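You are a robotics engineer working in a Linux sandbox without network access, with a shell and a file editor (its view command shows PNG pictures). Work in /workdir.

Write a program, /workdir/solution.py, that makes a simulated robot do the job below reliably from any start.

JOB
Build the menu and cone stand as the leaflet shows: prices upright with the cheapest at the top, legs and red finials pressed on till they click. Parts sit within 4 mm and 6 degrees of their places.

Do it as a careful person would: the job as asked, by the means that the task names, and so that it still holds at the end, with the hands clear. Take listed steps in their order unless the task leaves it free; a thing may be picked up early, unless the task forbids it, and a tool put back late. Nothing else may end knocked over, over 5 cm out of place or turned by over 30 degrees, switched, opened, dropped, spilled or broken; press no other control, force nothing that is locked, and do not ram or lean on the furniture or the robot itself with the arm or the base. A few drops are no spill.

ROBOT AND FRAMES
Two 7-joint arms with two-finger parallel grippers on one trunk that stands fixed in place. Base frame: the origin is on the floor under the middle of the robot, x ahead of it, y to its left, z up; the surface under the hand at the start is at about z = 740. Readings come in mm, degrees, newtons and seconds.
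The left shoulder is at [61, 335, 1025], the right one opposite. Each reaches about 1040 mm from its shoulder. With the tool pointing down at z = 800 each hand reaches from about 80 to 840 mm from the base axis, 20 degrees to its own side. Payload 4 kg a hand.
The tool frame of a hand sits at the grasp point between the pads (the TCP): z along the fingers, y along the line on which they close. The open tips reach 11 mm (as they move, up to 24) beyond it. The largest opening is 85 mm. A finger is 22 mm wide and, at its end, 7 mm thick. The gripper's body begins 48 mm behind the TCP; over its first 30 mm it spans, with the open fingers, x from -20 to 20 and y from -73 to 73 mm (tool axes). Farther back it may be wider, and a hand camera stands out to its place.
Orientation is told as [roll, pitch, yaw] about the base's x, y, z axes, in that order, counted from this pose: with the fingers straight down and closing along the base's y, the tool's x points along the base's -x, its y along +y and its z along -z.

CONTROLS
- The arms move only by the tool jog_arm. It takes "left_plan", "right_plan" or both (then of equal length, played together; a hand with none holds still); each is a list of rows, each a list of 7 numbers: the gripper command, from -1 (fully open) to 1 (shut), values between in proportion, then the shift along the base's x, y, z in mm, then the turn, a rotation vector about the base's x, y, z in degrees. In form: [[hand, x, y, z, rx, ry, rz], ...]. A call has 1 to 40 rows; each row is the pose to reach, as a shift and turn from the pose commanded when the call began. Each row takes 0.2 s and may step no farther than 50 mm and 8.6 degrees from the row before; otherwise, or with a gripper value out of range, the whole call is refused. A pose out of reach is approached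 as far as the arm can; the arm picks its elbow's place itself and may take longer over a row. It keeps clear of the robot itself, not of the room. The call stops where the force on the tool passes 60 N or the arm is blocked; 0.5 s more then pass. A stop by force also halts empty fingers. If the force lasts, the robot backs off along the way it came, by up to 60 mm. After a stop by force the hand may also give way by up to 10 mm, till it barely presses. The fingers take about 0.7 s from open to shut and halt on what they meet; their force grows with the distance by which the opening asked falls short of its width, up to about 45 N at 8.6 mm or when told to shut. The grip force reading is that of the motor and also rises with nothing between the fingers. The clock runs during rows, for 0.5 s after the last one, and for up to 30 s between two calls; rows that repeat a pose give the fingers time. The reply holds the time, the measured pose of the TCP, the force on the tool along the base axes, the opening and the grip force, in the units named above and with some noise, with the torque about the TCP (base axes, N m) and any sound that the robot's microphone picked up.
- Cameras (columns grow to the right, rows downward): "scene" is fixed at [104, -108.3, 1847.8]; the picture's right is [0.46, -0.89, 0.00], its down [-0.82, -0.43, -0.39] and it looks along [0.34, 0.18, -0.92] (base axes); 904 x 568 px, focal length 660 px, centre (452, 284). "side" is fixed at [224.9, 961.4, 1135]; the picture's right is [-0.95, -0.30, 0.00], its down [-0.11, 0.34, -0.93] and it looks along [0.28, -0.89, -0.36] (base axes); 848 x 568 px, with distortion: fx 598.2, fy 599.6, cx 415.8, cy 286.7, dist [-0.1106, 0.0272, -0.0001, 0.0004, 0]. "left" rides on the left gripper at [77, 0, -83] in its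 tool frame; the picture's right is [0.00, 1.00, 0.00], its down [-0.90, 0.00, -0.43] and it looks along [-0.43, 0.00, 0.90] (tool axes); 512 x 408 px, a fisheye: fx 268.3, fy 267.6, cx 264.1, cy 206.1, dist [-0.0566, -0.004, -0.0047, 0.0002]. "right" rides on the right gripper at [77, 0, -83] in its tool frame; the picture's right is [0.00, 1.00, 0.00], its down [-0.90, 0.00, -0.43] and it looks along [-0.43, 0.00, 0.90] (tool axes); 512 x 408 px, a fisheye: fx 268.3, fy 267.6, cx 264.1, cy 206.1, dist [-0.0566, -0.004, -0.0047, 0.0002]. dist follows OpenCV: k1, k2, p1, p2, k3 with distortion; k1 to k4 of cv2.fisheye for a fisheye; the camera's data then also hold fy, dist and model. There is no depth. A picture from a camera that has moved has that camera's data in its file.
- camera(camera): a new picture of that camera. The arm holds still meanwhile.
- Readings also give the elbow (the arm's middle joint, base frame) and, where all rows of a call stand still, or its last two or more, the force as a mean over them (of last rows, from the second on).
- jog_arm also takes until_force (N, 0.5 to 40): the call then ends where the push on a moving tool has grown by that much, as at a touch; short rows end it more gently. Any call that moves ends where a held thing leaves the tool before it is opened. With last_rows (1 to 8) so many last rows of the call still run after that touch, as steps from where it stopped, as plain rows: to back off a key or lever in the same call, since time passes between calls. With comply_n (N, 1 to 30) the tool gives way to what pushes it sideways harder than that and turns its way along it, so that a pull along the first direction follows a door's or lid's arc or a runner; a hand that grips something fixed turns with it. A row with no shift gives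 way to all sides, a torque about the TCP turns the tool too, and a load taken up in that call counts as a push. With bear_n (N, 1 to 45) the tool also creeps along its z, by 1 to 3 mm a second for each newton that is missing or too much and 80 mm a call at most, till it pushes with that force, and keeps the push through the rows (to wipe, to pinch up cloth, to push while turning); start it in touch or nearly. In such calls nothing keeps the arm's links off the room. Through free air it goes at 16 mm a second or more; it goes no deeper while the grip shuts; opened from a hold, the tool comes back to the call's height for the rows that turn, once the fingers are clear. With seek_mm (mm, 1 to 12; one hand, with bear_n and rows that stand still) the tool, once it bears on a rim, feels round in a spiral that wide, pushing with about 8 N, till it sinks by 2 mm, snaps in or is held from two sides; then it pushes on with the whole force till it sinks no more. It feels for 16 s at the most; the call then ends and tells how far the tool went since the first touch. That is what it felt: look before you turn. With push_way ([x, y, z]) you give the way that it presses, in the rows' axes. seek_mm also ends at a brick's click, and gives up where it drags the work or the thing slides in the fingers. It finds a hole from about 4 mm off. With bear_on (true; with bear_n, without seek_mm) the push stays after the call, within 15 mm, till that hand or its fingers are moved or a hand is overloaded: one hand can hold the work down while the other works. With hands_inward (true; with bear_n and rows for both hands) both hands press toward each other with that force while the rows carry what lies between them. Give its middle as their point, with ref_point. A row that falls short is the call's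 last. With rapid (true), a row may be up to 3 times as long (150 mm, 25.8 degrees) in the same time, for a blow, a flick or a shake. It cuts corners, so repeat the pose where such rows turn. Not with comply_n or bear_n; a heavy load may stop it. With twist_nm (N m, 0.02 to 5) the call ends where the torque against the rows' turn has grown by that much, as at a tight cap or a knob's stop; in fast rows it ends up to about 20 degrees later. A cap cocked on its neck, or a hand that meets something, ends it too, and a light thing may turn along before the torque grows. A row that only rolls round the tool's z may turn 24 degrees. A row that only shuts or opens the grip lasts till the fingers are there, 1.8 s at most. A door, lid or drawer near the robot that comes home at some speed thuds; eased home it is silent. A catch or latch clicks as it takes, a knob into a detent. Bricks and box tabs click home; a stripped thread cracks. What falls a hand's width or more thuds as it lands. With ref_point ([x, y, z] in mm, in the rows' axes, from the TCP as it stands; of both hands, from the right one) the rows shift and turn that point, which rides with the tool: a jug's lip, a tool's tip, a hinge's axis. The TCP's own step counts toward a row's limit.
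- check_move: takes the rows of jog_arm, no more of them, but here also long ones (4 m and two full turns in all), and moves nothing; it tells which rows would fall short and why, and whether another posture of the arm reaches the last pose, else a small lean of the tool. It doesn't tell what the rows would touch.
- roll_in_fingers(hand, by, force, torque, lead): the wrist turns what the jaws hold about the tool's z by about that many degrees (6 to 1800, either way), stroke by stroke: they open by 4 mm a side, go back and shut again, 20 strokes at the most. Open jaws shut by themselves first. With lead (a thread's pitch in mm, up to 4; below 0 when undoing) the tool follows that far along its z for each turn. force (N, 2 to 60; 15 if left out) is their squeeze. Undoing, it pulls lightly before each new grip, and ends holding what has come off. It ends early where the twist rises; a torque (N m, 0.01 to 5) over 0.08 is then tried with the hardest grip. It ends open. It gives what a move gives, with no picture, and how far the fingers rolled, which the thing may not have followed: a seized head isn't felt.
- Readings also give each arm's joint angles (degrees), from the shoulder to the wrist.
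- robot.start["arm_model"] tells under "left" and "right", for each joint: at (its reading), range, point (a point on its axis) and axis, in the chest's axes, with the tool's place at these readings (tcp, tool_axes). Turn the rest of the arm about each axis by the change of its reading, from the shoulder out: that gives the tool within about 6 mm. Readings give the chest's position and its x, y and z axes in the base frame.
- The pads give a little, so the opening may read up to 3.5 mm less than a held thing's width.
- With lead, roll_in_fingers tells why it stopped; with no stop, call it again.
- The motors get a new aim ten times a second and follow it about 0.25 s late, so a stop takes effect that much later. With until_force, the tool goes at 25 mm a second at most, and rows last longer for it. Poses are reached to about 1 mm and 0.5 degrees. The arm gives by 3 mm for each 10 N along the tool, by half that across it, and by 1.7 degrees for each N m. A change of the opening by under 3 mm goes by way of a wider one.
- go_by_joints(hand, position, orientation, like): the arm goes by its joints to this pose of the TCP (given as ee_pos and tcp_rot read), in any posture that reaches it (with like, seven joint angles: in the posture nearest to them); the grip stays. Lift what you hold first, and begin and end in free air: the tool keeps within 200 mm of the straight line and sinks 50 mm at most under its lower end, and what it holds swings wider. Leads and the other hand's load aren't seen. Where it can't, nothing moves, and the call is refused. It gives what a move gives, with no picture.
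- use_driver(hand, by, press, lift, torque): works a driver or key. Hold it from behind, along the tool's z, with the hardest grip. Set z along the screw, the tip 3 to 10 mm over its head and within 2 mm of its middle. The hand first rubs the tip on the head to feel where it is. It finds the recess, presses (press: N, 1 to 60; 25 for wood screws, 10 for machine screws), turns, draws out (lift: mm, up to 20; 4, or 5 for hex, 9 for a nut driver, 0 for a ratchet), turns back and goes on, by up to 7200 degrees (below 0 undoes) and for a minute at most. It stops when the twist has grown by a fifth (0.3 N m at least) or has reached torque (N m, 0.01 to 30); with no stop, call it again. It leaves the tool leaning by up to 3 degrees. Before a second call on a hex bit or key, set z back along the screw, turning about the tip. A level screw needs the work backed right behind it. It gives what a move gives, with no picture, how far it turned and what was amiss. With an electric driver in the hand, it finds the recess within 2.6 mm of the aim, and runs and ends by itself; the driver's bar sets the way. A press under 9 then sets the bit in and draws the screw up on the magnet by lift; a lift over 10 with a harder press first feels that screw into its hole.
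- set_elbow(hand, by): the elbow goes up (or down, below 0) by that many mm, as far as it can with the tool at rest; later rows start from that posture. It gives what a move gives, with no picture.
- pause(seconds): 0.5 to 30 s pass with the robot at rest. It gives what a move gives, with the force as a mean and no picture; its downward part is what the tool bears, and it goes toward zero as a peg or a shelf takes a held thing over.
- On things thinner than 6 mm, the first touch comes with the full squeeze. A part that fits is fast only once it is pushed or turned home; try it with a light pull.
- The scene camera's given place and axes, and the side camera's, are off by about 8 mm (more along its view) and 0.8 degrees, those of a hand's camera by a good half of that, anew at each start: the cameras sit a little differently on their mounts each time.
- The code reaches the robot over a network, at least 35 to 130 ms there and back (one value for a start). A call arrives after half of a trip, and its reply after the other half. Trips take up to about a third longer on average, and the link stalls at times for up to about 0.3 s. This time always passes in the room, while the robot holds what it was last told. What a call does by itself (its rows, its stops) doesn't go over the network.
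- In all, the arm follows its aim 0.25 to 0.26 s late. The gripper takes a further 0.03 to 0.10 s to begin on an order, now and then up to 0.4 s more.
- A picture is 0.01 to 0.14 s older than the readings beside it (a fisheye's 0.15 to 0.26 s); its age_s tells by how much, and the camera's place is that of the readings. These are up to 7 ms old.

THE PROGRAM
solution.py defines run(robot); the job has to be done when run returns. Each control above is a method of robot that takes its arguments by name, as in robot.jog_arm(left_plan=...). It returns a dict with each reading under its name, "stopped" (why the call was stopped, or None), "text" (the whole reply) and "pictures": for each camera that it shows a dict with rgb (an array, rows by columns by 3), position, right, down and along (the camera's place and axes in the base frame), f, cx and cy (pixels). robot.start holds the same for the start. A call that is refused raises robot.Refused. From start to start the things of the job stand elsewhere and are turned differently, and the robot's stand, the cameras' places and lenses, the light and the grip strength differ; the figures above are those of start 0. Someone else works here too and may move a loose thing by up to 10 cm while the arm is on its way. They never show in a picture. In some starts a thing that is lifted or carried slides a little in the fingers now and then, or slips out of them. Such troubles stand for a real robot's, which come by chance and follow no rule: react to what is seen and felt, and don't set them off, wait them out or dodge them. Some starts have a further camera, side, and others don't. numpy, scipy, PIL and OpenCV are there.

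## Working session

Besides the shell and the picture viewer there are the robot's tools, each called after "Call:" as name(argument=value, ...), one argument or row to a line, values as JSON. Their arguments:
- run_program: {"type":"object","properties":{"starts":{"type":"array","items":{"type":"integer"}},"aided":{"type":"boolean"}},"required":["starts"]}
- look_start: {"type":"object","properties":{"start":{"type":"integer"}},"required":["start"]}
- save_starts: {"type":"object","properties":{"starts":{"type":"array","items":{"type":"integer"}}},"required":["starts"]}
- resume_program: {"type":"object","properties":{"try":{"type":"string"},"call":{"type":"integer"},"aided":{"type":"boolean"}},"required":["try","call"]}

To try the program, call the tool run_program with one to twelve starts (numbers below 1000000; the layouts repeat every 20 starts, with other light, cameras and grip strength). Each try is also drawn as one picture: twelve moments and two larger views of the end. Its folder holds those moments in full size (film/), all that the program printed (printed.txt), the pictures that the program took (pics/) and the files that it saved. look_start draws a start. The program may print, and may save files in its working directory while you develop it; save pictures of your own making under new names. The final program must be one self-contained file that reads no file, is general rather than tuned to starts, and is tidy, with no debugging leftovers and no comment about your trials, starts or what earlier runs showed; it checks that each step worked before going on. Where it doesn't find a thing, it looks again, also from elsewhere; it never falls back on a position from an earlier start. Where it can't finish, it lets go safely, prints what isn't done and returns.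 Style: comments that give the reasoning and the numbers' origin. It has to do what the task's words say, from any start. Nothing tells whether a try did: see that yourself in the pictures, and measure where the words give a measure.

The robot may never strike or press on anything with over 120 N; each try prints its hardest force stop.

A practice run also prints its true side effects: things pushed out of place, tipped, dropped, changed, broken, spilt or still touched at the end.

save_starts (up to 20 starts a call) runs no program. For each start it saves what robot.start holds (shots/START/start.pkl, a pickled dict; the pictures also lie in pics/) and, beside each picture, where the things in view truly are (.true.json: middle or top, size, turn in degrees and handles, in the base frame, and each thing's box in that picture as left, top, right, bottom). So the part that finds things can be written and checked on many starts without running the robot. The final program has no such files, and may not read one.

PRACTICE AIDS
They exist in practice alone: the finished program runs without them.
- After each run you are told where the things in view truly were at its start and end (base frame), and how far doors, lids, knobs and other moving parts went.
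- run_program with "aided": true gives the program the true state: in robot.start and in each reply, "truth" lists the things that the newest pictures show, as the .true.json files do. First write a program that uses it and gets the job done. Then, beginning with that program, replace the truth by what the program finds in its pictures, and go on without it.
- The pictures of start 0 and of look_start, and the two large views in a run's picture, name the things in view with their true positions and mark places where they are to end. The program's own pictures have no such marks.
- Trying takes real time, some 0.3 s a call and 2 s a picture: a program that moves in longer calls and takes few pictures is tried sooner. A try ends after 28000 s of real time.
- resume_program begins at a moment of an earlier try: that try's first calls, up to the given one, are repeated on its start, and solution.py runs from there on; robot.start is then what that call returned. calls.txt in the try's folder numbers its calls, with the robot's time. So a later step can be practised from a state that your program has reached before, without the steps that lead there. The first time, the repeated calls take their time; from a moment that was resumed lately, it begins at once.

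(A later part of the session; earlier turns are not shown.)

Call:
run_program(
  starts=[42,44,45,46,47,50,51,55,40,43,52],
  aided=true,
)

```text
start 42: the program ran to its end; ended at 1975 s after 1162 calls; force stops 0; side effects: none; picture: runs/010_start42/film.png
truly, at the start (base frame, mm): menu stand foot middle [645.0, -74.0, 763.0], turned 87.0 degrees; grooved post middle [620.0, -403.0, 755.0], turned 92.0 degrees; grooved post middle [559.0, -391.0, 755.0], turned 85.0 degrees; white price slat middle [513.0, 257.0, 751.0], turned -90.0 degrees; yellow price slat middle [672.0, 292.0, 751.0], turned -87.0 degrees; orange price slat middle [439.0, 317.0, 751.0], turned 99.0 degrees; purple price slat middle [553.0, 298.0, 751.0], turned -95.0 degrees; brown price slat middle [483.0, 260.0, 751.0], turned -91.0 degrees; pink price slat middle [621.0, 267.0, 751.0], turned -88.0 degrees; top rail middle [559.0, 115.0, 768.0], turned -4.0 degrees; steel drip trough middle [473.0, -392.0, 748.0], turned -89.0 degrees; cone rail middle [786.0, -435.0, 747.0], turned 154.0 degrees; card cone middle [448.0, 25.0, 755.0], turned -90.0 degrees; card cone middle [449.0, -67.0, 755.0], turned -90.0 degrees; card cone middle [449.0, -159.0, 755.0], turned -90.0 degrees; red finial middle [409.0, -331.0, 752.0], turned 60.0 degrees
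truly, at the end (base frame, mm): menu stand foot middle [645.0, -74.0, 763.0], turned 87.0 degrees; grooved post middle [600.0, 34.0, 864.0], turned -93.0 degrees; grooved post middle [587.0, -175.0, 864.0], turned 87.0 degrees; white price slat middle [594.0, -71.0, 937.0], turned -94.0 degrees; yellow price slat middle [593.0, -71.0, 915.0], turned -94.0 degrees; orange price slat middle [594.0, -71.0, 893.0], turned 86.0 degrees; purple price slat middle [593.0, -71.0, 871.0], turned -94.0 degrees; brown price slat middle [594.0, -71.0, 849.0], turned -94.0 degrees; pink price slat middle [594.0, -71.0, 827.0], turned -94.0 degrees; top rail middle [592.0, -71.0, 978.0], turned 87.0 degrees; steel drip trough middle [687.0, -76.0, 778.0], turned 87.0 degrees; cone rail middle [688.0, -77.0, 832.0], turned -93.0 degrees; card cone middle [692.0, -8.0, 832.0], turned 90.0 degrees; card cone middle [688.0, -78.0, 832.0], turned 11.0 degrees; card cone middle [683.0, -144.0, 831.0], turned 16.0 degrees; red finial middle [587.0, -175.0, 979.0], turned -61.0 degrees
layout 2
[335] SETBACK the fingers missed the brown slat
[374] SETBACK the fingers missed the brown slat
True []

start 44: the program ran to its end; ended at 1944 s after 1217 calls; force stops 0; side effects: none; picture: runs/010_start44/film.png
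truly, at the start (base frame, mm): menu stand foot middle [544.0, -66.0, 763.0], turned -81.0 degrees; grooved post middle [607.0, -386.0, 755.0], turned 110.0 degrees; grooved post middle [464.0, -359.0, 755.0], turned 80.0 degrees; white price slat middle [621.0, 283.0, 751.0], turned 85.0 degrees; yellow price slat middle [560.0, 253.0, 751.0], turned -92.0 degrees; orange price slat middle [324.0, 262.0, 751.0], turned -81.0 degrees; purple price slat middle [487.0, 265.0, 751.0], turned -90.0 degrees; brown price slat middle [423.0, 333.0, 751.0], turned 89.0 degrees; pink price slat middle [527.0, 277.0, 751.0], turned -89.0 degrees; top rail middle [409.0, 122.0, 768.0], turned -4.0 degrees; steel drip trough middle [377.0, -350.0, 748.0], turned -92.0 degrees; cone rail middle [802.0, -376.0, 747.0], turned -63.0 degrees; card cone middle [348.0, 25.0, 755.0], turned -90.0 degrees; card cone middle [348.0, -67.0, 755.0], turned -90.0 degrees; card cone middle [348.0, -159.0, 755.0], turned -90.0 degrees; red finial middle [295.0, -443.0, 752.0], turned 5.0 degrees
truly, at the end (base frame, mm): menu stand foot middle [544.0, -66.0, 763.0], turned -81.0 degrees; grooved post middle [612.0, -162.0, 864.0], turned 99.0 degrees; grooved post middle [579.0, 46.0, 864.0], turned -81.0 degrees; white price slat middle [595.0, -57.0, 937.0], turned -81.0 degrees; yellow price slat middle [595.0, -57.0, 915.0], turned -81.0 degrees; orange price slat middle [595.0, -57.0, 893.0], turned -81.0 degrees; purple price slat middle [595.0, -58.0, 871.0], turned -81.0 degrees; brown price slat middle [595.0, -59.0, 849.0], turned 99.0 degrees; pink price slat middle [595.0, -59.0, 827.0], turned 99.0 degrees; top rail middle [595.0, -59.0, 978.0], turned -81.0 degrees; steel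 drip trough middle [503.0, -75.0, 778.0], turned -81.0 degrees; cone rail middle [502.0, -74.0, 832.0], turned 99.0 degrees; card cone middle [492.0, -6.0, 831.0], turned -173.0 degrees; card cone middle [513.0, -142.0, 831.0], turned 18.0 degrees; card cone middle [501.0, -74.0, 831.0], turned -8.0 degrees; red finial middle [579.0, 45.0, 978.0], turned -64.0 degrees
layout 4
[61] SETBACK the post is not where it was
[131] SETBACK the post is not where it was
[862] SETBACK the finial does not go in
True []

start 45: the program ran to its end; ended at 1609 s after 952 calls; force stops 0; side effects: none; picture: runs/010_start45/film.png
truly, at the start (base frame, mm): menu stand foot middle [562.0, -102.0, 763.0], turned -87.0 degrees; grooved post middle [526.0, -424.0, 755.0], turned 96.0 degrees; grooved post middle [462.0, -380.0, 755.0], turned 90.0 degrees; white price slat middle [412.0, 259.0, 751.0], turned -94.0 degrees; yellow price slat middle [630.0, 282.0, 751.0], turned -105.0 degrees; orange price slat middle [323.0, 297.0, 751.0], turned -94.0 degrees; purple price slat middle [472.0, 300.0, 751.0], turned 97.0 degrees; brown price slat middle [374.0, 323.0, 751.0], turned 92.0 degrees; pink price slat middle [542.0, 300.0, 751.0], turned -78.0 degrees; top rail middle [436.0, 116.0, 768.0], turned -4.0 degrees; steel drip trough middle [396.0, -380.0, 748.0], turned -95.0 degrees; cone rail middle [670.0, -447.0, 747.0], turned 82.0 degrees; card cone middle [348.0, 25.0, 755.0], turned -90.0 degrees; card cone middle [349.0, -67.0, 755.0], turned -90.0 degrees; card cone middle [349.0, -159.0, 755.0], turned -90.0 degrees; red finial middle [325.0, -418.0, 752.0], turned -162.0 degrees
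truly, at the end (base frame, mm): menu stand foot middle [562.0, -102.0, 763.0], turned -88.0 degrees; grooved post middle [609.0, 5.0, 864.0], turned -88.0 degrees; grooved post middle [618.0, -204.0, 864.0], turned 93.0 degrees; white price slat middle [614.0, -99.0, 915.0], turned -87.0 degrees; yellow price slat middle [613.0, -100.0, 893.0], turned -88.0 degrees; orange price slat middle [613.0, -99.0, 871.0], turned -88.0 degrees; purple price slat middle [582.0, -64.0, 780.0], turned 95.0 degrees; brown price slat middle [614.0, -98.0, 849.0], turned 93.0 degrees; pink price slat middle [614.0, -99.0, 827.0], turned -87.0 degrees; top rail middle [613.0, -99.0, 978.0], turned -87.0 degrees; steel drip trough middle [521.0, -104.0, 778.0], turned 93.0 degrees; cone rail middle [520.0, -104.0, 832.0], turned -87.0 degrees; card cone middle [519.0, -104.0, 832.0], turned -142.0 degrees; card cone middle [349.0, -67.0, 755.0], turned -90.0 degrees; card cone middle [349.0, -138.0, 756.0], turned -84.0 degrees; red finial middle [609.0, 5.0, 979.0], turned 112.0 degrees
layout 5
[376] SETBACK the purple slat is nowhere to be seen
[428] SETBACK the purple slat is nowhere to be seen
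[499] SETBACK no hand can bring the purple slat to its place
[499] SETBACK no hand can bring the purple slat to its place
[499] SETBACK no hand can bring the purple slat to its place
[499] SETBACK no hand can bring the purple slat to its place
[950] SETBACK no hand can bring the cone to its place
[950] SETBACK no hand can bring the cone to its place
[950] SETBACK no hand can bring the cone to its place
[950] SETBACK no hand can bring the cone to its place
[950] SETBACK no hand can bring the cone to its place
[950] SETBACK no hand can bring the cone to its place
[950] SETBACK no hand can bring the cone to its place
[950] SETBACK no hand can bring the cone to its place
True ['purple slat', 'cone']

start 46: the program ran to its end; ended at 2525 s after 1714 calls; force stops 0; side effects: none; picture: runs/010_start46/film.png
truly, at the start (base frame, mm): menu stand foot middle [481.0, -37.0, 763.0], turned -94.0 degrees; grooved post middle [529.0, -354.0, 755.0], turned 95.0 degrees; grooved post middle [434.0, -329.0, 755.0], turned 71.0 degrees; white price slat middle [376.0, 345.0, 751.0], turned -85.0 degrees; yellow price slat middle [424.0, 168.0, 751.0], turned 169.0 degrees; orange price slat middle [284.0, 408.0, 751.0], turned 96.0 degrees; purple price slat middle [427.0, 339.0, 751.0], turned 82.0 degrees; brown price slat middle [333.0, 310.0, 751.0], turned -91.0 degrees; pink price slat middle [495.0, 319.0, 751.0], turned -89.0 degrees; top rail middle [587.0, 272.0, 768.0], turned -94.0 degrees; steel drip trough middle [324.0, -354.0, 748.0], turned -88.0 degrees; cone rail middle [687.0, -353.0, 747.0], turned -116.0 degrees; card cone middle [298.0, 75.0, 755.0], turned -90.0 degrees; card cone middle [298.0, -17.0, 755.0], turned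 -90.0 degrees; card cone middle [298.0, -109.0, 755.0], turned -90.0 degrees; red finial middle [264.0, -361.0, 752.0], turned -82.0 degrees
truly, at the end (base frame, mm): menu stand foot middle [481.0, -37.0, 763.0], turned -94.0 degrees; grooved post middle [540.0, 64.0, 864.0], turned -93.0 degrees; grooved post middle [525.0, -146.0, 864.0], turned 86.0 degrees; white price slat middle [533.0, -42.0, 937.0], turned 86.0 degrees; yellow price slat middle [533.0, -41.0, 915.0], turned 86.0 degrees; orange price slat middle [533.0, -40.0, 893.0], turned 86.0 degrees; purple price slat middle [533.0, -42.0, 871.0], turned -94.0 degrees; brown price slat middle [533.0, -41.0, 849.0], turned -94.0 degrees; pink price slat middle [533.0, -41.0, 827.0], turned 86.0 degrees; top rail middle [532.0, -41.0, 978.0], turned -94.0 degrees; steel drip trough middle [439.0, -35.0, 778.0], turned 86.0 degrees; cone rail middle [438.0, -34.0, 832.0], turned 86.0 degrees; card cone middle [298.0, 75.0, 755.0], turned -90.0 degrees; card cone middle [456.0, -104.0, 859.0], turned -131.0 degrees; card cone middle [298.0, -109.0, 755.0], turned -90.0 degrees; red finial middle [540.0, 64.0, 979.0], turned -93.0 degrees
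layout 6
[130] SETBACK the pink slat is not where it was
[803] SETBACK the cone is nowhere to be seen
[874] SETBACK the cone is nowhere to be seen
[943] SETBACK the cone is nowhere to be seen
[1012] SETBACK the cone is nowhere to be seen
[1064] SETBACK the cone is nowhere to be seen
[1116] SETBACK the cone is nowhere to be seen
[1185] SETBACK the cone is nowhere to be seen
[1254] SETBACK the cone is nowhere to be seen
[1308] SETBACK the cone is nowhere to be seen
[1377] SETBACK the cone is nowhere to be seen
[1449] SETBACK the cone is nowhere to be seen
[1502] SETBACK the cone is nowhere to be seen
[1571] SETBACK the cone is nowhere to be seen
[1642] SETBACK the cone is nowhere to be seen
[1712] SETBACK the cone is nowhere to be seen
True ['cone', 'cone']

start 47: the program ran to its end; ended at 4708 s after 2859 calls; force stops 0; side effects: none; picture: runs/010_start47/film.png
truly, at the start (base frame, mm): menu stand foot middle [544.0, -154.0, 763.0], turned 5.0 degrees; grooved post middle [493.0, -427.0, 755.0], turned 91.0 degrees; grooved post middle [435.0, -426.0, 755.0], turned 94.0 degrees; white price slat middle [329.0, 244.0, 751.0], turned -82.0 degrees; yellow price slat middle [494.0, 307.0, 751.0], turned -72.0 degrees; orange price slat middle [277.0, 260.0, 751.0], turned -84.0 degrees; purple price slat middle [377.0, 292.0, 751.0], turned -87.0 degrees; brown price slat middle [226.0, 245.0, 751.0], turned 97.0 degrees; pink price slat middle [600.0, 253.0, 751.0], turned 87.0 degrees; top rail middle [507.0, 61.0, 768.0], turned 31.0 degrees; steel drip trough middle [344.0, -322.0, 748.0], turned -100.0 degrees; cone rail middle [654.0, -405.0, 747.0], turned -149.0 degrees; card cone middle [298.0, 25.0, 755.0], turned -90.0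 degrees; card cone middle [298.0, -67.0, 755.0], turned -90.0 degrees; card cone middle [298.0, -159.0, 755.0], turned -90.0 degrees; red finial middle [269.0, -370.0, 752.0], turned 127.0 degrees
truly, at the end (base frame, mm): menu stand foot middle [544.0, -154.0, 763.0], turned 5.0 degrees; grooved post middle [475.0, -431.0, 755.0], turned 100.0 degrees; grooved post middle [433.0, -426.0, 755.0], turned 96.0 degrees; white price slat middle [534.0, 41.0, 746.0], turned 29.0 degrees; yellow price slat middle [649.0, 206.0, 746.0], turned -91.0 degrees; orange price slat middle [445.0, 129.0, 751.0], turned 13.0 degrees; purple price slat middle [543.0, -167.0, 780.0], turned -176.0 degrees; brown price slat middle [538.0, -131.0, 780.0], turned 3.0 degrees; pink price slat middle [506.0, -114.0, 785.0], turned -178.0 degrees; top rail middle [511.0, -12.0, 758.0], turned -154.0 degrees; steel drip trough middle [548.0, -199.0, 786.0], turned 4.0 degrees; cone rail middle [548.0, -195.0, 832.0], turned -175.0 degrees; card cone middle [357.0, -120.0, 783.0], turned 69.0 degrees; card cone middle [298.0, -67.0, 755.0], turned -90.0 degrees; card cone middle [298.0, -159.0, 755.0], turned -90.0 degrees; red finial middle [584.0, -24.0, 752.0], turned 14.0 degrees
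layout 7
[97] SETBACK no hand can bring the post to its place
[97] SETBACK no hand can bring the post to its place
[97] SETBACK no hand can bring the post to its place
[97] SETBACK no hand can bring the post to its place
[97] SETBACK no hand can bring the post to its place
[97] SETBACK no hand can bring the post to its place
[249] SETBACK the orange slat is not seen in its seat
[354] SETBACK the orange slat is not seen in its seat
[458] SETBACK the orange slat is not seen in its seat
[518] SETBACK the orange slat is not seen in its seat
[623] SETBACK the orange slat is not seen in its seat
[744] SETBACK no hand can bring the yellow slat to its place
[744] SETBACK no hand can bring the yellow slat to its place
[744] SETBACK no hand can bring the yellow slat to its place
[744] SETBACK no hand can bring the yellow slat to its place
[744] SETBACK no hand can bring the yellow slat to its place
[744] SETBACK no hand can bring the yellow slat to its place
[778] SETBACK the white slat is not seen in its seat
[886] SETBACK the white slat is not seen in its seat
[988] SETBACK the white slat is not seen in its seat
[1092] SETBACK the white slat is not seen in its seat
[1201] SETBACK the white slat is not seen in its seat
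[1346] SETBACK the finial does not go in
[1356] SETBACK the finial is not where it was
[1440] SETBACK the finial does not go in
[1482] SETBACK the right arm finds no way
[1533] SETBACK the finial does not go in
[1629] SETBACK the finial does not go in
[1721] SETBACK the finial does not go in
[1909] SETBACK the trough does not go in
[2129] SETBACK the cone is nowhere to be seen
[2181] SETBACK the cone is nowhere to be seen
[2233] SETBACK the cone is nowhere to be seen
[2285] SETBACK the cone is nowhere to be seen
[2337] SETBACK the cone is nowhere to be seen
[2389] SETBACK the cone is nowhere to be seen
[2441] SETBACK the cone is nowhere to be seen
[2493] SETBACK the cone is nowhere to be seen
[2545] SETBACK the cone is nowhere to be seen
[2597] SETBACK the cone is nowhere to be seen
[2649] SETBACK the cone is nowhere to be seen
[2701] SETBACK the cone is nowhere to be seen
[2753] SETBACK the cone is nowhere to be seen
[2805] SETBACK the cone is nowhere to be seen
[2857] SETBACK the cone is nowhere to be seen
True ['post', 'orange slat', 'yellow slat', 'white slat', 'finial', 'cone', 'cone']

start 50: the program ran to its end; ended at 2491 s after 1375 calls; force stops 0; side effects: none; picture: runs/010_start50/film.png
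truly, at the start (base frame, mm): menu stand foot middle [511.0, -15.0, 763.0], turned -92.0 degrees; grooved post middle [516.0, -323.0, 755.0], turned 88.0 degrees; grooved post middle [455.0, -347.0, 755.0], turned 89.0 degrees; white price slat middle [426.0, 322.0, 751.0], turned 101.0 degrees; yellow price slat middle [635.0, 310.0, 751.0], turned -75.0 degrees; orange price slat middle [378.0, 432.0, 751.0], turned -90.0 degrees; purple price slat middle [335.0, 339.0, 751.0], turned -87.0 degrees; brown price slat middle [402.0, 197.0, 751.0], turned 178.0 degrees; pink price slat middle [564.0, 252.0, 751.0], turned -87.0 degrees; top rail middle [652.0, -69.0, 768.0], turned -103.0 degrees; steel drip trough middle [390.0, -321.0, 748.0], turned -85.0 degrees; cone rail middle [632.0, -362.0, 747.0], turned -107.0 degrees; card cone middle [348.0, 75.0, 755.0], turned -90.0 degrees; card cone middle [348.0, -17.0, 755.0], turned -90.0 degrees; card cone middle [348.0, -109.0, 755.0], turned -90.0 degrees; red finial middle [289.0, -356.0, 752.0], turned 80.0 degrees
truly, at the end (base frame, mm): menu stand foot middle [511.0, -15.0, 763.0], turned -92.0 degrees; grooved post middle [566.0, 88.0, 864.0], turned -92.0 degrees; grooved post middle [560.0, -122.0, 864.0], turned 89.0 degrees; white price slat middle [563.0, -17.0, 937.0], turned -92.0 degrees; yellow price slat middle [563.0, -17.0, 915.0], turned -92.0 degrees; orange price slat middle [563.0, -17.0, 893.0], turned 88.0 degrees; purple price slat middle [563.0, -18.0, 871.0], turned -92.0 degrees; brown price slat middle [563.0, -18.0, 849.0], turned 89.0 degrees; pink price slat middle [563.0, -18.0, 827.0], turned -91.0 degrees; top rail middle [562.0, -17.0, 978.0], turned -92.0 degrees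; steel drip trough middle [469.0, -15.0, 778.0], turned -92.0 degrees; cone rail middle [469.0, -14.0, 832.0], turned 88.0 degrees; card cone middle [470.0, -15.0, 831.0], turned -90.0 degrees; card cone middle [467.0, -83.0, 831.0], turned -17.0 degrees; card cone middle [471.0, 54.0, 831.0], turned 179.0 degrees; red finial middle [566.0, 88.0, 978.0], turned 74.0 degrees
layout 10
[97] SETBACK the post is not where it was
[576] SETBACK the finial does not go in
[670] SETBACK the finial does not go in
[784] SETBACK the finial does not go in
[876] SETBACK the finial does not go in
[965] SETBACK the finial does not go in
[1058] SETBACK the finial does not go in
True ['finial']

start 51: the program ran to its end; ended at 6137 s after 3791 calls; force stops 0; side effects: none; picture: runs/010_start51/film.png
truly, at the start (base frame, mm): menu stand foot middle [520.0, -75.0, 763.0], turned -90.0 degrees; grooved post middle [525.0, -365.0, 755.0], turned 89.0 degrees; grooved post middle [458.0, -370.0, 755.0], turned 85.0 degrees; white price slat middle [471.0, 315.0, 751.0], turned -77.0 degrees; yellow price slat middle [579.0, 305.0, 751.0], turned -87.0 degrees; orange price slat middle [329.0, 247.0, 751.0], turned -88.0 degrees; purple price slat middle [267.0, 232.0, 751.0], turned 88.0 degrees; brown price slat middle [397.0, 341.0, 751.0], turned -95.0 degrees; pink price slat middle [638.0, 271.0, 751.0], turned -101.0 degrees; top rail middle [418.0, 115.0, 768.0], turned -1.0 degrees; steel drip trough middle [387.0, -375.0, 748.0], turned -90.0 degrees; cone rail middle [720.0, -345.0, 747.0], turned 48.0 degrees; card cone middle [348.0, 25.0, 755.0], turned -90.0 degrees; card cone middle [349.0, -67.0, 755.0], turned -90.0 degrees; card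 cone middle [349.0, -159.0, 755.0], turned -90.0 degrees; red finial middle [305.0, -423.0, 752.0], turned -163.0 degrees
truly, at the end (base frame, mm): menu stand foot middle [520.0, -75.0, 763.0], turned -90.0 degrees; grooved post middle [576.0, 128.0, 774.0], turned 5.0 degrees; grooved post middle [659.0, -145.0, 755.0], turned -177.0 degrees; white price slat middle [507.0, -68.0, 785.0], turned -91.0 degrees; yellow price slat middle [533.0, -70.0, 792.0], turned -91.0 degrees; orange price slat middle [572.0, -92.0, 785.0], turned -90.0 degrees; purple price slat middle [528.0, -71.0, 780.0], turned 89.0 degrees; brown price slat middle [653.0, -63.0, 781.0], turned -95.0 degrees; pink price slat middle [552.0, -75.0, 785.0], turned -91.0 degrees; top rail middle [469.0, -53.0, 787.0], turned -91.0 degrees; steel drip trough middle [494.0, -437.0, 748.0], turned -114.0 degrees; cone rail middle [476.0, -75.0, 822.0], turned 91.0 degrees; card cone middle [530.0, 123.0, 755.0], turned 23.0 degrees; card cone middle [372.0, 146.0, 755.0], turned 20.0 degrees; card cone middle [349.0, -159.0, 755.0], turned -90.0 degrees; red finial middle [682.0, 251.0, 752.0], turned 28.0 degrees
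 does not go in
[503] SETBACK the post is not where it was
[665] SETBACK the fingers missed the brown slat
[732] SETBACK the brown slat is nowhere to be seen
[802] SETBACK the brown slat is nowhere to be seen
[853] SETBACK the brown slat is nowhere to be seen
[905] SETBACK the brown slat is nowhere to be seen
[957] SETBACK the brown slat is nowhere to be seen
[989] SETBACK the purple slat is not seen in its seat
[1032] SETBACK the fingers missed the purple slat
[1063] SETBACK no hand can bring the purple slat to its place
[1063] SETBACK no hand can bring the purple slat to its place
[1063] SETBACK no hand can bring the purple slat to its place
[1063] SETBACK no hand can bring the purple slat to its place
[1063] SETBACK no hand can bring the purple slat to its place
[1183] SETBACK the white slat is not seen in its seat
[1250] SETBACK the white slat is nowhere to be seen
[1308] SETBACK the white slat is nowhere to be seen
[1366] SETBACK the white slat is nowhere to be seen
[1417] SETBACK the white slat is nowhere to be seen
[1475] SETBACK the white slat is nowhere to be seen
[1532] SETBACK the white slat is nowhere to be seen
[1583] SETBACK the white slat is nowhere to be seen
[1671] SETBACK the finial does not go in
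[1759] SETBACK the finial does not go in
[1769] SETBACK the finial is not where it was
[1907] SETBACK the finial does not go in
[1912] SETBACK the right arm was held up: None
[1913] SETBACK the right arm was held up: None
[2025] SETBACK the leg does not go in
[2095] SETBACK no hand can bring the leg to its place
[2095] SETBACK no hand can bring the leg to its place
[2095] SETBACK no hand can bring the leg to its place
[2095] SETBACK no hand can bring the leg to its place
[2095] SETBACK no hand can bring the leg to its place
[2095] SETBACK no hand can bring the leg to its place
[2095] SETBACK no hand can bring the leg to its place
[2095] SETBACK no hand can bring the leg to its place
[2778] SETBACK the cone does not go in
[2864] SETBACK the cone does not go in
[2958] SETBACK the cone does not go in
[3046] SETBACK the cone does not go in
[3140] SETBACK the cone does not go in
[3232] SETBACK the cone does not go in
[3326] SETBACK the cone does not go in
[3414] SETBACK the cone does not go in
[3508] SETBACK the cone does not go in
[3599] SETBACK the cone does not go in
[3691] SETBACK the cone does not go in
[3778] SETBACK the foot is not where it was
True ['post', 'brown slat', 'purple slat', 'white slat', 'finial', 'leg', 'trough', 'cone', 'cone']

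start 55: the program ran to its end; ended at 1767 s after 1136 calls; force stops 0; side effects: none; picture: runs/010_start55/film.png
truly, at the start (base frame, mm): menu stand foot middle [503.0, -190.0, 763.0], turned -88.0 degrees; grooved post middle [508.0, -522.0, 755.0], turned 84.0 degrees; grooved post middle [412.0, -507.0, 755.0], turned 93.0 degrees; white price slat middle [379.0, 200.0, 751.0], turned -100.0 degrees; yellow price slat middle [547.0, 273.0, 751.0], turned 74.0 degrees; orange price slat middle [268.0, 154.0, 751.0], turned -86.0 degrees; purple price slat middle [438.0, 159.0, 751.0], turned -88.0 degrees; brown price slat middle [318.0, 158.0, 751.0], turned -91.0 degrees; pink price slat middle [471.0, 203.0, 751.0], turned -89.0 degrees; top rail middle [381.0, 13.0, 768.0], turned 1.0 degrees; steel drip trough middle [327.0, -426.0, 748.0], turned 86.0 degrees; cone rail middle [714.0, -459.0, 747.0], turned 76.0 degrees; card cone middle [299.0, -75.0, 755.0], turned -90.0 degrees; card cone middle [299.0, -167.0, 755.0], turned -90.0 degrees; card cone middle [299.0, -259.0, 755.0], turned -90.0 degrees; red finial middle [328.0, -549.0, 752.0], turned -178.0 degrees
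truly, at the end (base frame, mm): menu stand foot middle [503.0, -190.0, 763.0], turned -88.0 degrees; grooved post middle [551.0, -83.0, 864.0], turned -88.0 degrees; grooved post middle [559.0, -293.0, 864.0], turned 92.0 degrees; white price slat middle [554.0, -189.0, 937.0], turned 92.0 degrees; yellow price slat middle [555.0, -189.0, 915.0], turned 92.0 degrees; orange price slat middle [555.0, -187.0, 893.0], turned -88.0 degrees; purple price slat middle [555.0, -187.0, 871.0], turned -88.0 degrees; brown price slat middle [555.0, -186.0, 849.0], turned -88.0 degrees; pink price slat middle [555.0, -187.0, 827.0], turned -88.0 degrees; top rail middle [370.0, -114.0, 768.0], turned -77.0 degrees; steel drip trough middle [463.0, -197.0, 781.0], turned 92.0 degrees; cone rail middle [461.0, -192.0, 832.0], turned -88.0 degrees; card cone middle [278.0, -103.0, 756.0], turned -86.0 degrees; card cone middle [297.0, -168.0, 755.0], turned -90.0 degrees; card cone middle [461.0, -190.0, 833.0], turned -163.0 degrees; red finial middle [551.0, -83.0, 979.0], turned -170.0 degrees
layout 15
[459] SETBACK the top rail is nowhere to be seen
[511] SETBACK the top rail is nowhere to be seen
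[563] SETBACK the top rail is nowhere to be seen
[615] SETBACK the top rail is nowhere to be seen
[667] SETBACK the top rail is nowhere to be seen
[719] SETBACK the top rail is nowhere to be seen
[771] SETBACK the top rail is nowhere to be seen
[1134] SETBACK no hand can bring the cone to its place
[1134] SETBACK no hand can bring the cone to its place
[1134] SETBACK no hand can bring the cone to its place
[1134] SETBACK no hand can bring the cone to its place
[1134] SETBACK no hand can bring the cone to its place
[1134] SETBACK no hand can bring the cone to its place
[1134] SETBACK no hand can bring the cone to its place
[1134] SETBACK no hand can bring the cone to its place
True ['top rail', 'cone']

start 40: the program ran to its end; ended at 814 s after 560 calls; force stops 0; side effects: ms finial1 on the floor; picture: runs/010_start40/film.png
truly, at the start (base frame, mm): menu stand foot middle [524.0, 24.0, 763.0], turned -95.0 degrees; grooved post middle [528.0, -279.0, 755.0], turned 82.0 degrees; grooved post middle [452.0, -290.0, 755.0], turned 90.0 degrees; white price slat middle [422.0, 376.0, 751.0], turned -90.0 degrees; yellow price slat middle [614.0, 302.0, 751.0], turned -94.0 degrees; orange price slat middle [317.0, 425.0, 751.0], turned -108.0 degrees; purple price slat middle [473.0, 371.0, 751.0], turned -93.0 degrees; brown price slat middle [380.0, 370.0, 751.0], turned -90.0 degrees; pink price slat middle [533.0, 408.0, 751.0], turned -99.0 degrees; top rail middle [458.0, 233.0, 768.0], turned 0.0 degrees; steel drip trough middle [385.0, -322.0, 748.0], turned 85.0 degrees; cone rail middle [691.0, -210.0, 747.0], turned -105.0 degrees; card cone middle [348.0, 125.0, 755.0], turned -90.0 degrees; card cone middle [348.0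, 33.0, 755.0], turned -90.0 degrees; card cone middle [348.0, -59.0, 755.0], turned -90.0 degrees; red finial middle [290.0, -266.0, 752.0], turned -137.0 degrees
truly, at the end (base frame, mm): menu stand foot middle [524.0, 24.0, 763.0], turned -95.0 degrees; grooved post middle [528.0, -279.0, 755.0], turned 82.0 degrees; grooved post middle [452.0, -290.0, 755.0], turned 90.0 degrees; white price slat middle [422.0, 376.0, 751.0], turned -90.0 degrees; yellow price slat middle [614.0, 302.0, 751.0], turned -94.0 degrees; orange price slat middle [317.0, 425.0, 751.0], turned -108.0 degrees; purple price slat middle [473.0, 371.0, 751.0], turned -93.0 degrees; brown price slat middle [380.0, 370.0, 751.0], turned -90.0 degrees; pink price slat middle [533.0, 408.0, 751.0], turned -99.0 degrees; top rail middle [458.0, 233.0, 768.0], turned 0.0 degrees; steel drip trough middle [385.0, -322.0, 748.0], turned 85.0 degrees; cone rail middle [691.0, -210.0, 747.0], turned -105.0 degrees; card cone middle [348.0, 125.0, 755.0], turned -90.0 degrees; card cone middle [348.0, 33.0, 755.0], turned -90.0 degrees; card cone middle [348.0, -59.0, 755.0], turned -90.0 degrees; red finial middle [642.0, -24.0, 752.0], turned -31.0 degrees
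layout 0
[157] SETBACK the finial is nowhere to be seen
[172] SETBACK the left arm finds no way
[321] SETBACK the finial is nowhere to be seen
[443] SETBACK the finial is nowhere to be seen
[560] SETBACK the finial is nowhere to be seen

start 43: the program ran to its end; ended at 858 s after 534 calls; force stops 0; side effects: none; picture: runs/010_start43/film.png
truly, at the start (base frame, mm): menu stand foot middle [513.0, -8.0, 763.0], turned -93.0 degrees; grooved post middle [579.0, -370.0, 755.0], turned 108.0 degrees; grooved post middle [469.0, -301.0, 755.0], turned 102.0 degrees; white price slat middle [439.0, 363.0, 751.0], turned -83.0 degrees; yellow price slat middle [601.0, 314.0, 751.0], turned -91.0 degrees; orange price slat middle [297.0, 405.0, 751.0], turned 88.0 degrees; purple price slat middle [491.0, 314.0, 751.0], turned 90.0 degrees; brown price slat middle [336.0, 325.0, 751.0], turned -89.0 degrees; pink price slat middle [559.0, 347.0, 751.0], turned -90.0 degrees; top rail middle [468.0, 168.0, 768.0], turned -2.0 degrees; steel drip trough middle [380.0, -338.0, 748.0], turned -96.0 degrees; cone rail middle [759.0, -177.0, 747.0], turned -95.0 degrees; card cone middle [348.0, 75.0, 755.0], turned -90.0 degrees; card cone middle [348.0, -17.0, 755.0], turned -90.0 degrees; card cone middle [349.0, -109.0, 755.0], turned -90.0 degrees; red finial middle [288.0, -340.0, 752.0], turned -64.0 degrees
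truly, at the end (base frame, mm): menu stand foot middle [513.0, -8.0, 763.0], turned -93.0 degrees; grooved post middle [579.0, -370.0, 755.0], turned 108.0 degrees; grooved post middle [469.0, -301.0, 755.0], turned 102.0 degrees; white price slat middle [439.0, 363.0, 751.0], turned -83.0 degrees; yellow price slat middle [601.0, 314.0, 751.0], turned -91.0 degrees; orange price slat middle [297.0, 405.0, 751.0], turned 88.0 degrees; purple price slat middle [491.0, 314.0, 751.0], turned 90.0 degrees; brown price slat middle [336.0, 325.0, 751.0], turned -89.0 degrees; pink price slat middle [559.0, 347.0, 751.0], turned -90.0 degrees; top rail middle [468.0, 168.0, 768.0], turned -2.0 degrees; steel drip trough middle [380.0, -338.0, 748.0], turned -96.0 degrees; cone rail middle [759.0, -177.0, 747.0], turned -95.0 degrees; card cone middle [348.0, 75.0, 755.0], turned -90.0 degrees; card cone middle [348.0, -17.0, 755.0], turned -90.0 degrees; card cone middle [349.0, -109.0, 755.0], turned -90.0 degrees; red finial middle [779.0, 34.0, 752.0], turned -94.0 degrees
layout 3
[257] SETBACK the left arm finds no way
[336] SETBACK the right arm finds no way
[417] SETBACK the left arm finds no way

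start 52: the program crashed; ended at 439 s after 254 calls; force stops 0; side effects: none; picture: runs/010_start52/film.png
truly, at the start (base frame, mm): menu stand foot middle [477.0, -83.0, 763.0], turned -91.0 degrees; grooved post middle [478.0, -363.0, 755.0], turned 90.0 degrees; grooved post middle [400.0, -353.0, 755.0], turned 94.0 degrees; white price slat middle [371.0, 284.0, 751.0], turned 112.0 degrees; yellow price slat middle [577.0, 353.0, 751.0], turned -83.0 degrees; orange price slat middle [285.0, 260.0, 751.0], turned -90.0 degrees; purple price slat middle [592.0, 56.0, 751.0], turned -87.0 degrees; brown price slat middle [242.0, 305.0, 751.0], turned 80.0 degrees; pink price slat middle [465.0, 388.0, 751.0], turned 78.0 degrees; top rail middle [435.0, 158.0, 768.0], turned 0.0 degrees; steel drip trough middle [315.0, -392.0, 748.0], turned -98.0 degrees; cone rail middle [719.0, -390.0, 747.0], turned 173.0 degrees; card cone middle [298.0, 25.0, 755.0], turned -90.0 degrees; card cone middle [299.0, -67.0, 755.0], turned -90.0 degrees; card cone middle [299.0, -159.0, 755.0], turned -90.0 degrees; red finial middle [209.0, -391.0, 752.0], turned -114.0 degrees
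truly, at the end (base frame, mm): menu stand foot middle [477.0, -83.0, 763.0], turned -91.0 degrees; grooved post middle [478.0, -363.0, 755.0], turned 90.0 degrees; grooved post middle [400.0, -353.0, 755.0], turned 94.0 degrees; white price slat middle [371.0, 284.0, 751.0], turned 112.0 degrees; yellow price slat middle [577.0, 353.0, 751.0], turned -83.0 degrees; orange price slat middle [285.0, 260.0, 751.0], turned -90.0 degrees; purple price slat middle [592.0, 56.0, 751.0], turned -87.0 degrees; brown price slat middle [242.0, 305.0, 751.0], turned 80.0 degrees; pink price slat middle [465.0, 388.0, 751.0], turned 78.0 degrees; top rail middle [435.0, 158.0, 768.0], turned 0.0 degrees; steel drip trough middle [315.0, -392.0, 748.0], turned -98.0 degrees; cone rail middle [719.0, -390.0, 747.0], turned 173.0 degrees; card cone middle [297.0, 0.0, 755.0], turned -75.0 degrees; card cone middle [299.0, -67.0, 755.0], turned -90.0 degrees; card cone middle [299.0, -159.0, 755.0], turned -90.0 degrees; red finial middle [611.0, 51.0, 752.0], turned 47.0 degrees
layout 12
Traceback (most recent call last):
  File "solution.py", line 2306, in run
    finial_study(b, 7)
    ~~~~~~~~~~~~^^^^^^
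  File "solution.py", line 2271, in finial_study
    move = min(moves_between(b.arms, "finial", st, stances("finial", spot), CLOSE, room), key=lambda m: m.cost)
ValueError: min() iterable argument is empty
```

```bash
cd /workdir; for s in 42 44 45; do echo "--- $s"; grep -v " in True\| check \|  try\|^\[[0-9]*\] == .* [0-9.]*  [0-9]*$" runs/010_start$s/notes.txt | uniq -f1 | cut -c1-140 | sed 's/array//g; s/  */ /g'; done
```

```text
--- 42
[71] DROP post [ 380.9 -198. 1116.8]
[73] SETBACK the post has slipped out of the fingers
[86] disturbed yellow slat [671.6 293.1 751. ] None
[86] disturbed leg [ 510.3 -224.2 771. ] [345.6 -98.7 766.4]
[86] look for post True None
[136] disturbed cone [448.6 25.6 756. ] [459.9 65.3 756. ]
[136] disturbed leg [345.6 -98.7 766.4] [ 510.3 -223.9 771. ]
[154] look for post False (([364.5, -49.6, 755.5]), ([-0., 1., 0.]))
[187] == post left 4.1 RELAY 2
[263] DROP pink slat [619.7 262. 839.3]
[265] SETBACK the pink slat has slipped out of the fingers
[278] disturbed trough [ 472.6 -390.6 748.2] [490. 547.1 748.4]
[294] look for pink slat True (([621.5, 266.6, 751.1]), ([-0., 0., 1.]))
[294] text 0.51
[335] SETBACK the fingers missed the brown slat
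[363] disturbed trough [490. 547.1 748.4] None
[363] look for brown slat True (([482.6, 260.7, 751.1]), ([-0., -0., 1.]))
[363] text 0.55
[374] SETBACK the fingers missed the brown slat
[402] disturbed trough [490. 547.1 748.4] [789.8 309. 748.2]
[402] look for brown slat True (([482.5, 260.5, 751.1]), ([-0., -0., 1.]))
[402] text 0.5
[503] disturbed trough [789.8 309. 748.2] None
[521] disturbed trough [789.8 309. 748.2] [721. 546.4 748.4]
[521] look for yellow slat True (([671.6, 292.6, 751.1]), ([ 0., -0., 1.]))
[521] text 0.58
[597] DROP top rail [571.7 119.5 964.8]
[599] SETBACK the top rail has slipped out of the fingers
[631] disturbed trough [721. 546.4 748.4] None
[631] look for top rail True (([569.3, 127.5, 768.1]), ([0., 0., 1.]))
[744] disturbed trough [721. 546.4 748.4] [ 472.9 -391.1 748.2]
[744] look for leg True (([ 510.8, -223.9, 771. ]), ([-0., -0., 1.]))
[758] DROP leg [ 684. -191.1 1037.7]
[760] SETBACK the leg has slipped out of the fingers
[790] look for leg True (([ 822.1, -234.4, 752. ]), ([-1., 0., 0.]))
[804] hold unsure 0.36 0.63
[804] slid [-0.3 0.7 0.2 1. ] 0 0.36 0.63
[821] == leg right 5.2 RELAY 23
[905] look for trough True (([ 473.3, -391.3, 748.3]), ([ 0., -0., 1.]))
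[996] look for cone True (([459.8, 65.4, 755.9]), ([-1. , 0. , 0.2]))
[996] == cone right 2.9 RELAY 4
[1009] DROP cone [487.3 -61.7 845.2]
[1011] SETBACK the cone has slipped out of the fingers
[1042] look for cone True (([452.8, -64.1, 756. ]), ([-1. , 0. , 0.2]))
[1042] == cone right 3.2 RELAY 42
--- 44
[61] unsure [ 0.3 0.6 0. -0. 0. -0.1] 0.2465357231900104 0.6950024366378784
[61] SETBACK the post is not where it was
[74] disturbed brown slat [423.1 333.7 751. ] [ 576.8 -678.5 751. ]
[90] disturbed brown slat [ 576.8 -678.5 751. ] None
[90] look for post True (([ 464.2, -359. , 755.3]), ([1., 0., 0.]))
[131] unsure [-0.4 -0. 0. 0. 0. 0.1] 0.2455332629140238 0.7149249315261841
[131] SETBACK the post is not where it was
[145] disturbed pink slat [527.2 277.9 751. ] None
[145] disturbed brown slat [ 576.8 -678.5 751. ] None
[145] disturbed purple slat [486.6 265.5 751. ] None
[145] disturbed orange slat [323.7 262.3 751. ] None
[145] disturbed yellow slat [560.3 253.8 751. ] None
[163] disturbed pink slat [527.2 277.9 751. ] None
[163] disturbed brown slat [ 576.8 -678.5 751. ] None
[163] disturbed purple slat [486.6 265.5 751. ] None
[163] disturbed orange slat [323.7 262.3 751. ] None
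[163] disturbed yellow slat [560.3 253.8 751. ] None
[163] look for post True (([ 606.4, -385.8, 755.5]), ([ 1., -0., 0.]))
[222] look for pink slat True (([526.9, 277.4, 751.2]), ([0., 0., 1.]))
[222] text 0.6
[270] look for brown slat True None
[337] look for brown slat False (([422.8, 333.1, 750.9]), ([ 0., -0., 1.]))
[337] text 0.55
[348] DROP brown slat [423.8 337.9 822. ]
[350] SETBACK the brown slat has slipped out of the fingers
[380] look for brown slat True (([423.9, 333.4, 751. ]), ([ 0., -0., 1.]))
[380] text 0.56
[399] hold unsure 0.31 0.45
[399] slid [-0.1 -0.3 0. 1. ] 1 0.31 0.45
[402] hold unsure 0.34 0.39
[402] slid [ 0.1 -0.2 0.3 1. ] 0 0.34 0.39
[442] look for purple slat True (([486.6, 265.3, 751.1]), ([ 0., -0., 1.]))
[442] text 0.61
[501] look for orange slat True (([323.5, 262.1, 751.1]), ([ 0., -0., 1.]))
[501] text 0.3
[566] look for yellow slat True (([560.4, 252.9, 751.1]), ([ 0., -0., 1.]))
[566] text 0.62
[611] DROP white slat [ 575.1 78.7 1073.8]
[613] SETBACK the white slat has slipped out of the fingers
[642] look for white slat True (([528.6, 241.1, 751. ]), ([ 0., -0., 1.]))
[642] text -0.45
[642] == white slat left 2.5 MEET 29
[659] hold unsure 0.35 0.46
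[659] slid [ 0.4 0.6 -0.2 1. ] 0 0.35 0.46
[663] meet [-0.2 -0.5 -1.2 -0.1 -0.3 0.3] 0.75 0.81
[666] meet [-0. 0.3 -1.7 -0. 0. -0.1] 0.64 0.77
[755] DROP finial [ 603.3 -298. 983.1]
[757] SETBACK the finial has slipped out of the fingers
[786] disturbed cone [348.9 -66.4 756. ] None
[786] look for finial True (([ 553. , -287.1, 752.5]), ([-1. , -0. , 0.2]))
[826] hold unsure 0.32 0.43
[826] slid [0. 0.9 0.1 1. ] 0 0.32 0.43
[839] in False al 0.5 h 14.8 14.3 stand ['0.47', '0.27'] [-0.1 0.4 0.1]
[845] hold unsure 0.36 0.49
[845] slid [-0.4 1.2 0. 1. ] 0 0.36 0.49
[850] in False al 0.1 h 14.8 14.6 stand ['0.49', '0.42'] [-0.2 0.6 0.1]
[853] hold unsure 0.25 0.39
[853] slid [-0.4 0.9 -0.2 1. ] 0 0.25 0.39
[861] in False al 0.4 h 14.8 14.4 stand ['0.46', '0.47'] [ 0.1 0.3 -0. ]
[862] SETBACK the finial does not go in
[866] hold unsure 0.32 0.33
[866] slid [-0.4 0.3 -0.2 1. ] 0 0.32 0.33
[902] look for finial True (([ 619.9, -294.4, 753.8]), ([-1. , 0. , 0.2]))
[950] hold unsure 0.3 0.55
[950] slid [-0.2 0.8 -0.1 1. ] 0 0.3 0.55
[953] hold unsure 0.34 0.54
[953] slid [-0.2 0.9 -0.1 1. ] 0 0.34 0.54
[975] hold unsure 0.35 0.54
[975] slid [-0.2 0.9 -0.2 1. ] 0 0.35 0.54
[1001] DROP trough [ 376.9 -356.7 824.7]
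[1003] SETBACK the trough has slipped out of the fingers
[1032] look for trough True (([ 376.3, -350.1, 748.2]), ([0., 0., 1.]))
[1125] look for cone True (([348.2, -66.6, 756. ]), ([-1. , 0. , 0.2]))
--- 45
[63] DROP post [ 461.5 -328.7 836.7]
[65] SETBACK the post has slipped out of the fingers
[97] disturbed purple slat [472.6 300. 751. ] None
[97] look for post True (([ 461.6, -376.3, 755.4]), ([ 1., 0., -0.]))
[151] hold unsure 0.31 0.57
[151] slid [-0.8 0.6 0.6 1. ] 1 0.31 0.57
[162] in False al 0.5 h 29.0 28.6 stand ['0.64'] [0.2 0.1 0.1]
[226] hold unsure 0.15 0.26
[226] slid [-1.3 0.7 -0.1 1. ] 0 0.15 0.26
[229] hold unsure 0.21 0.23
[229] slid [-0.5 -0.1 0. 1. ] 0 0.21 0.23
[272] look for purple slat True (([472.7, 299.8, 751.1]), ([ 0., -0., 1.]))
[272] text 0.62
[288] DROP purple slat [ 588.6 -61.9 1057. ]
[290] SETBACK the purple slat has slipped out of the fingers
[326] look for purple slat True None
[376] look for purple slat False None
[376] SETBACK the purple slat is nowhere to be seen
[428] look for purple slat False None
[428] SETBACK the purple slat is nowhere to be seen
[499] look for purple slat False (([581.7, -62.8, 782.1]), ([0., 1., 0.]))
[499] text -0.68
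[499] SETBACK no hand can bring the purple slat to its place
[691] hold unsure 0.3 0.61
[691] slid [0.2 0.9 0.1 1. ] 0 0.3 0.61
[692] DROP leg [ 479.6 -222.3 887.2]
[694] SETBACK the leg has slipped out of the fingers
[724] look for leg True (([ 463.9, -220.3, 771.1]), ([-0., 0., 1.]))
[737] hold unsure 0.32 0.58
[737] slid [-0.1 0.7 0.2 1. ] 0 0.32 0.58
[741] hold unsure 0.27 0.6
[741] slid [-0.1 0.6 0.1 1. ] 0 0.27 0.6
[744] hold unsure 0.25 0.58
[744] slid [-0.1 0.6 0.1 1. ] 0 0.25 0.58
[769] hold unsure 0.35 0.52
[769] slid [ 0.1 0.7 -0.1 1. ] 1 0.35 0.52
[772] hold unsure 0.33 0.5
[772] slid [ 0.1 0.8 -0. 1. ] 1 0.33 0.5
[826] DROP cone rail [ 491.9 -318.6 1100.1]
[828] SETBACK the cone rail has slipped out of the fingers
[842] disturbed purple slat [581.7 -62.8 782.1] None
[858] disturbed cone [ 349.5 -158.5 756. ] None
[858] look for cone rail True (([ 465.8, -292.5, 748.1]), ([0., 0., 1.]))
[918] look for cone True (([ 349.3, -137.5, 756.1]), ([-1. , -0. , 0.2]))
[950] SETBACK no hand can bring the cone to its place
```

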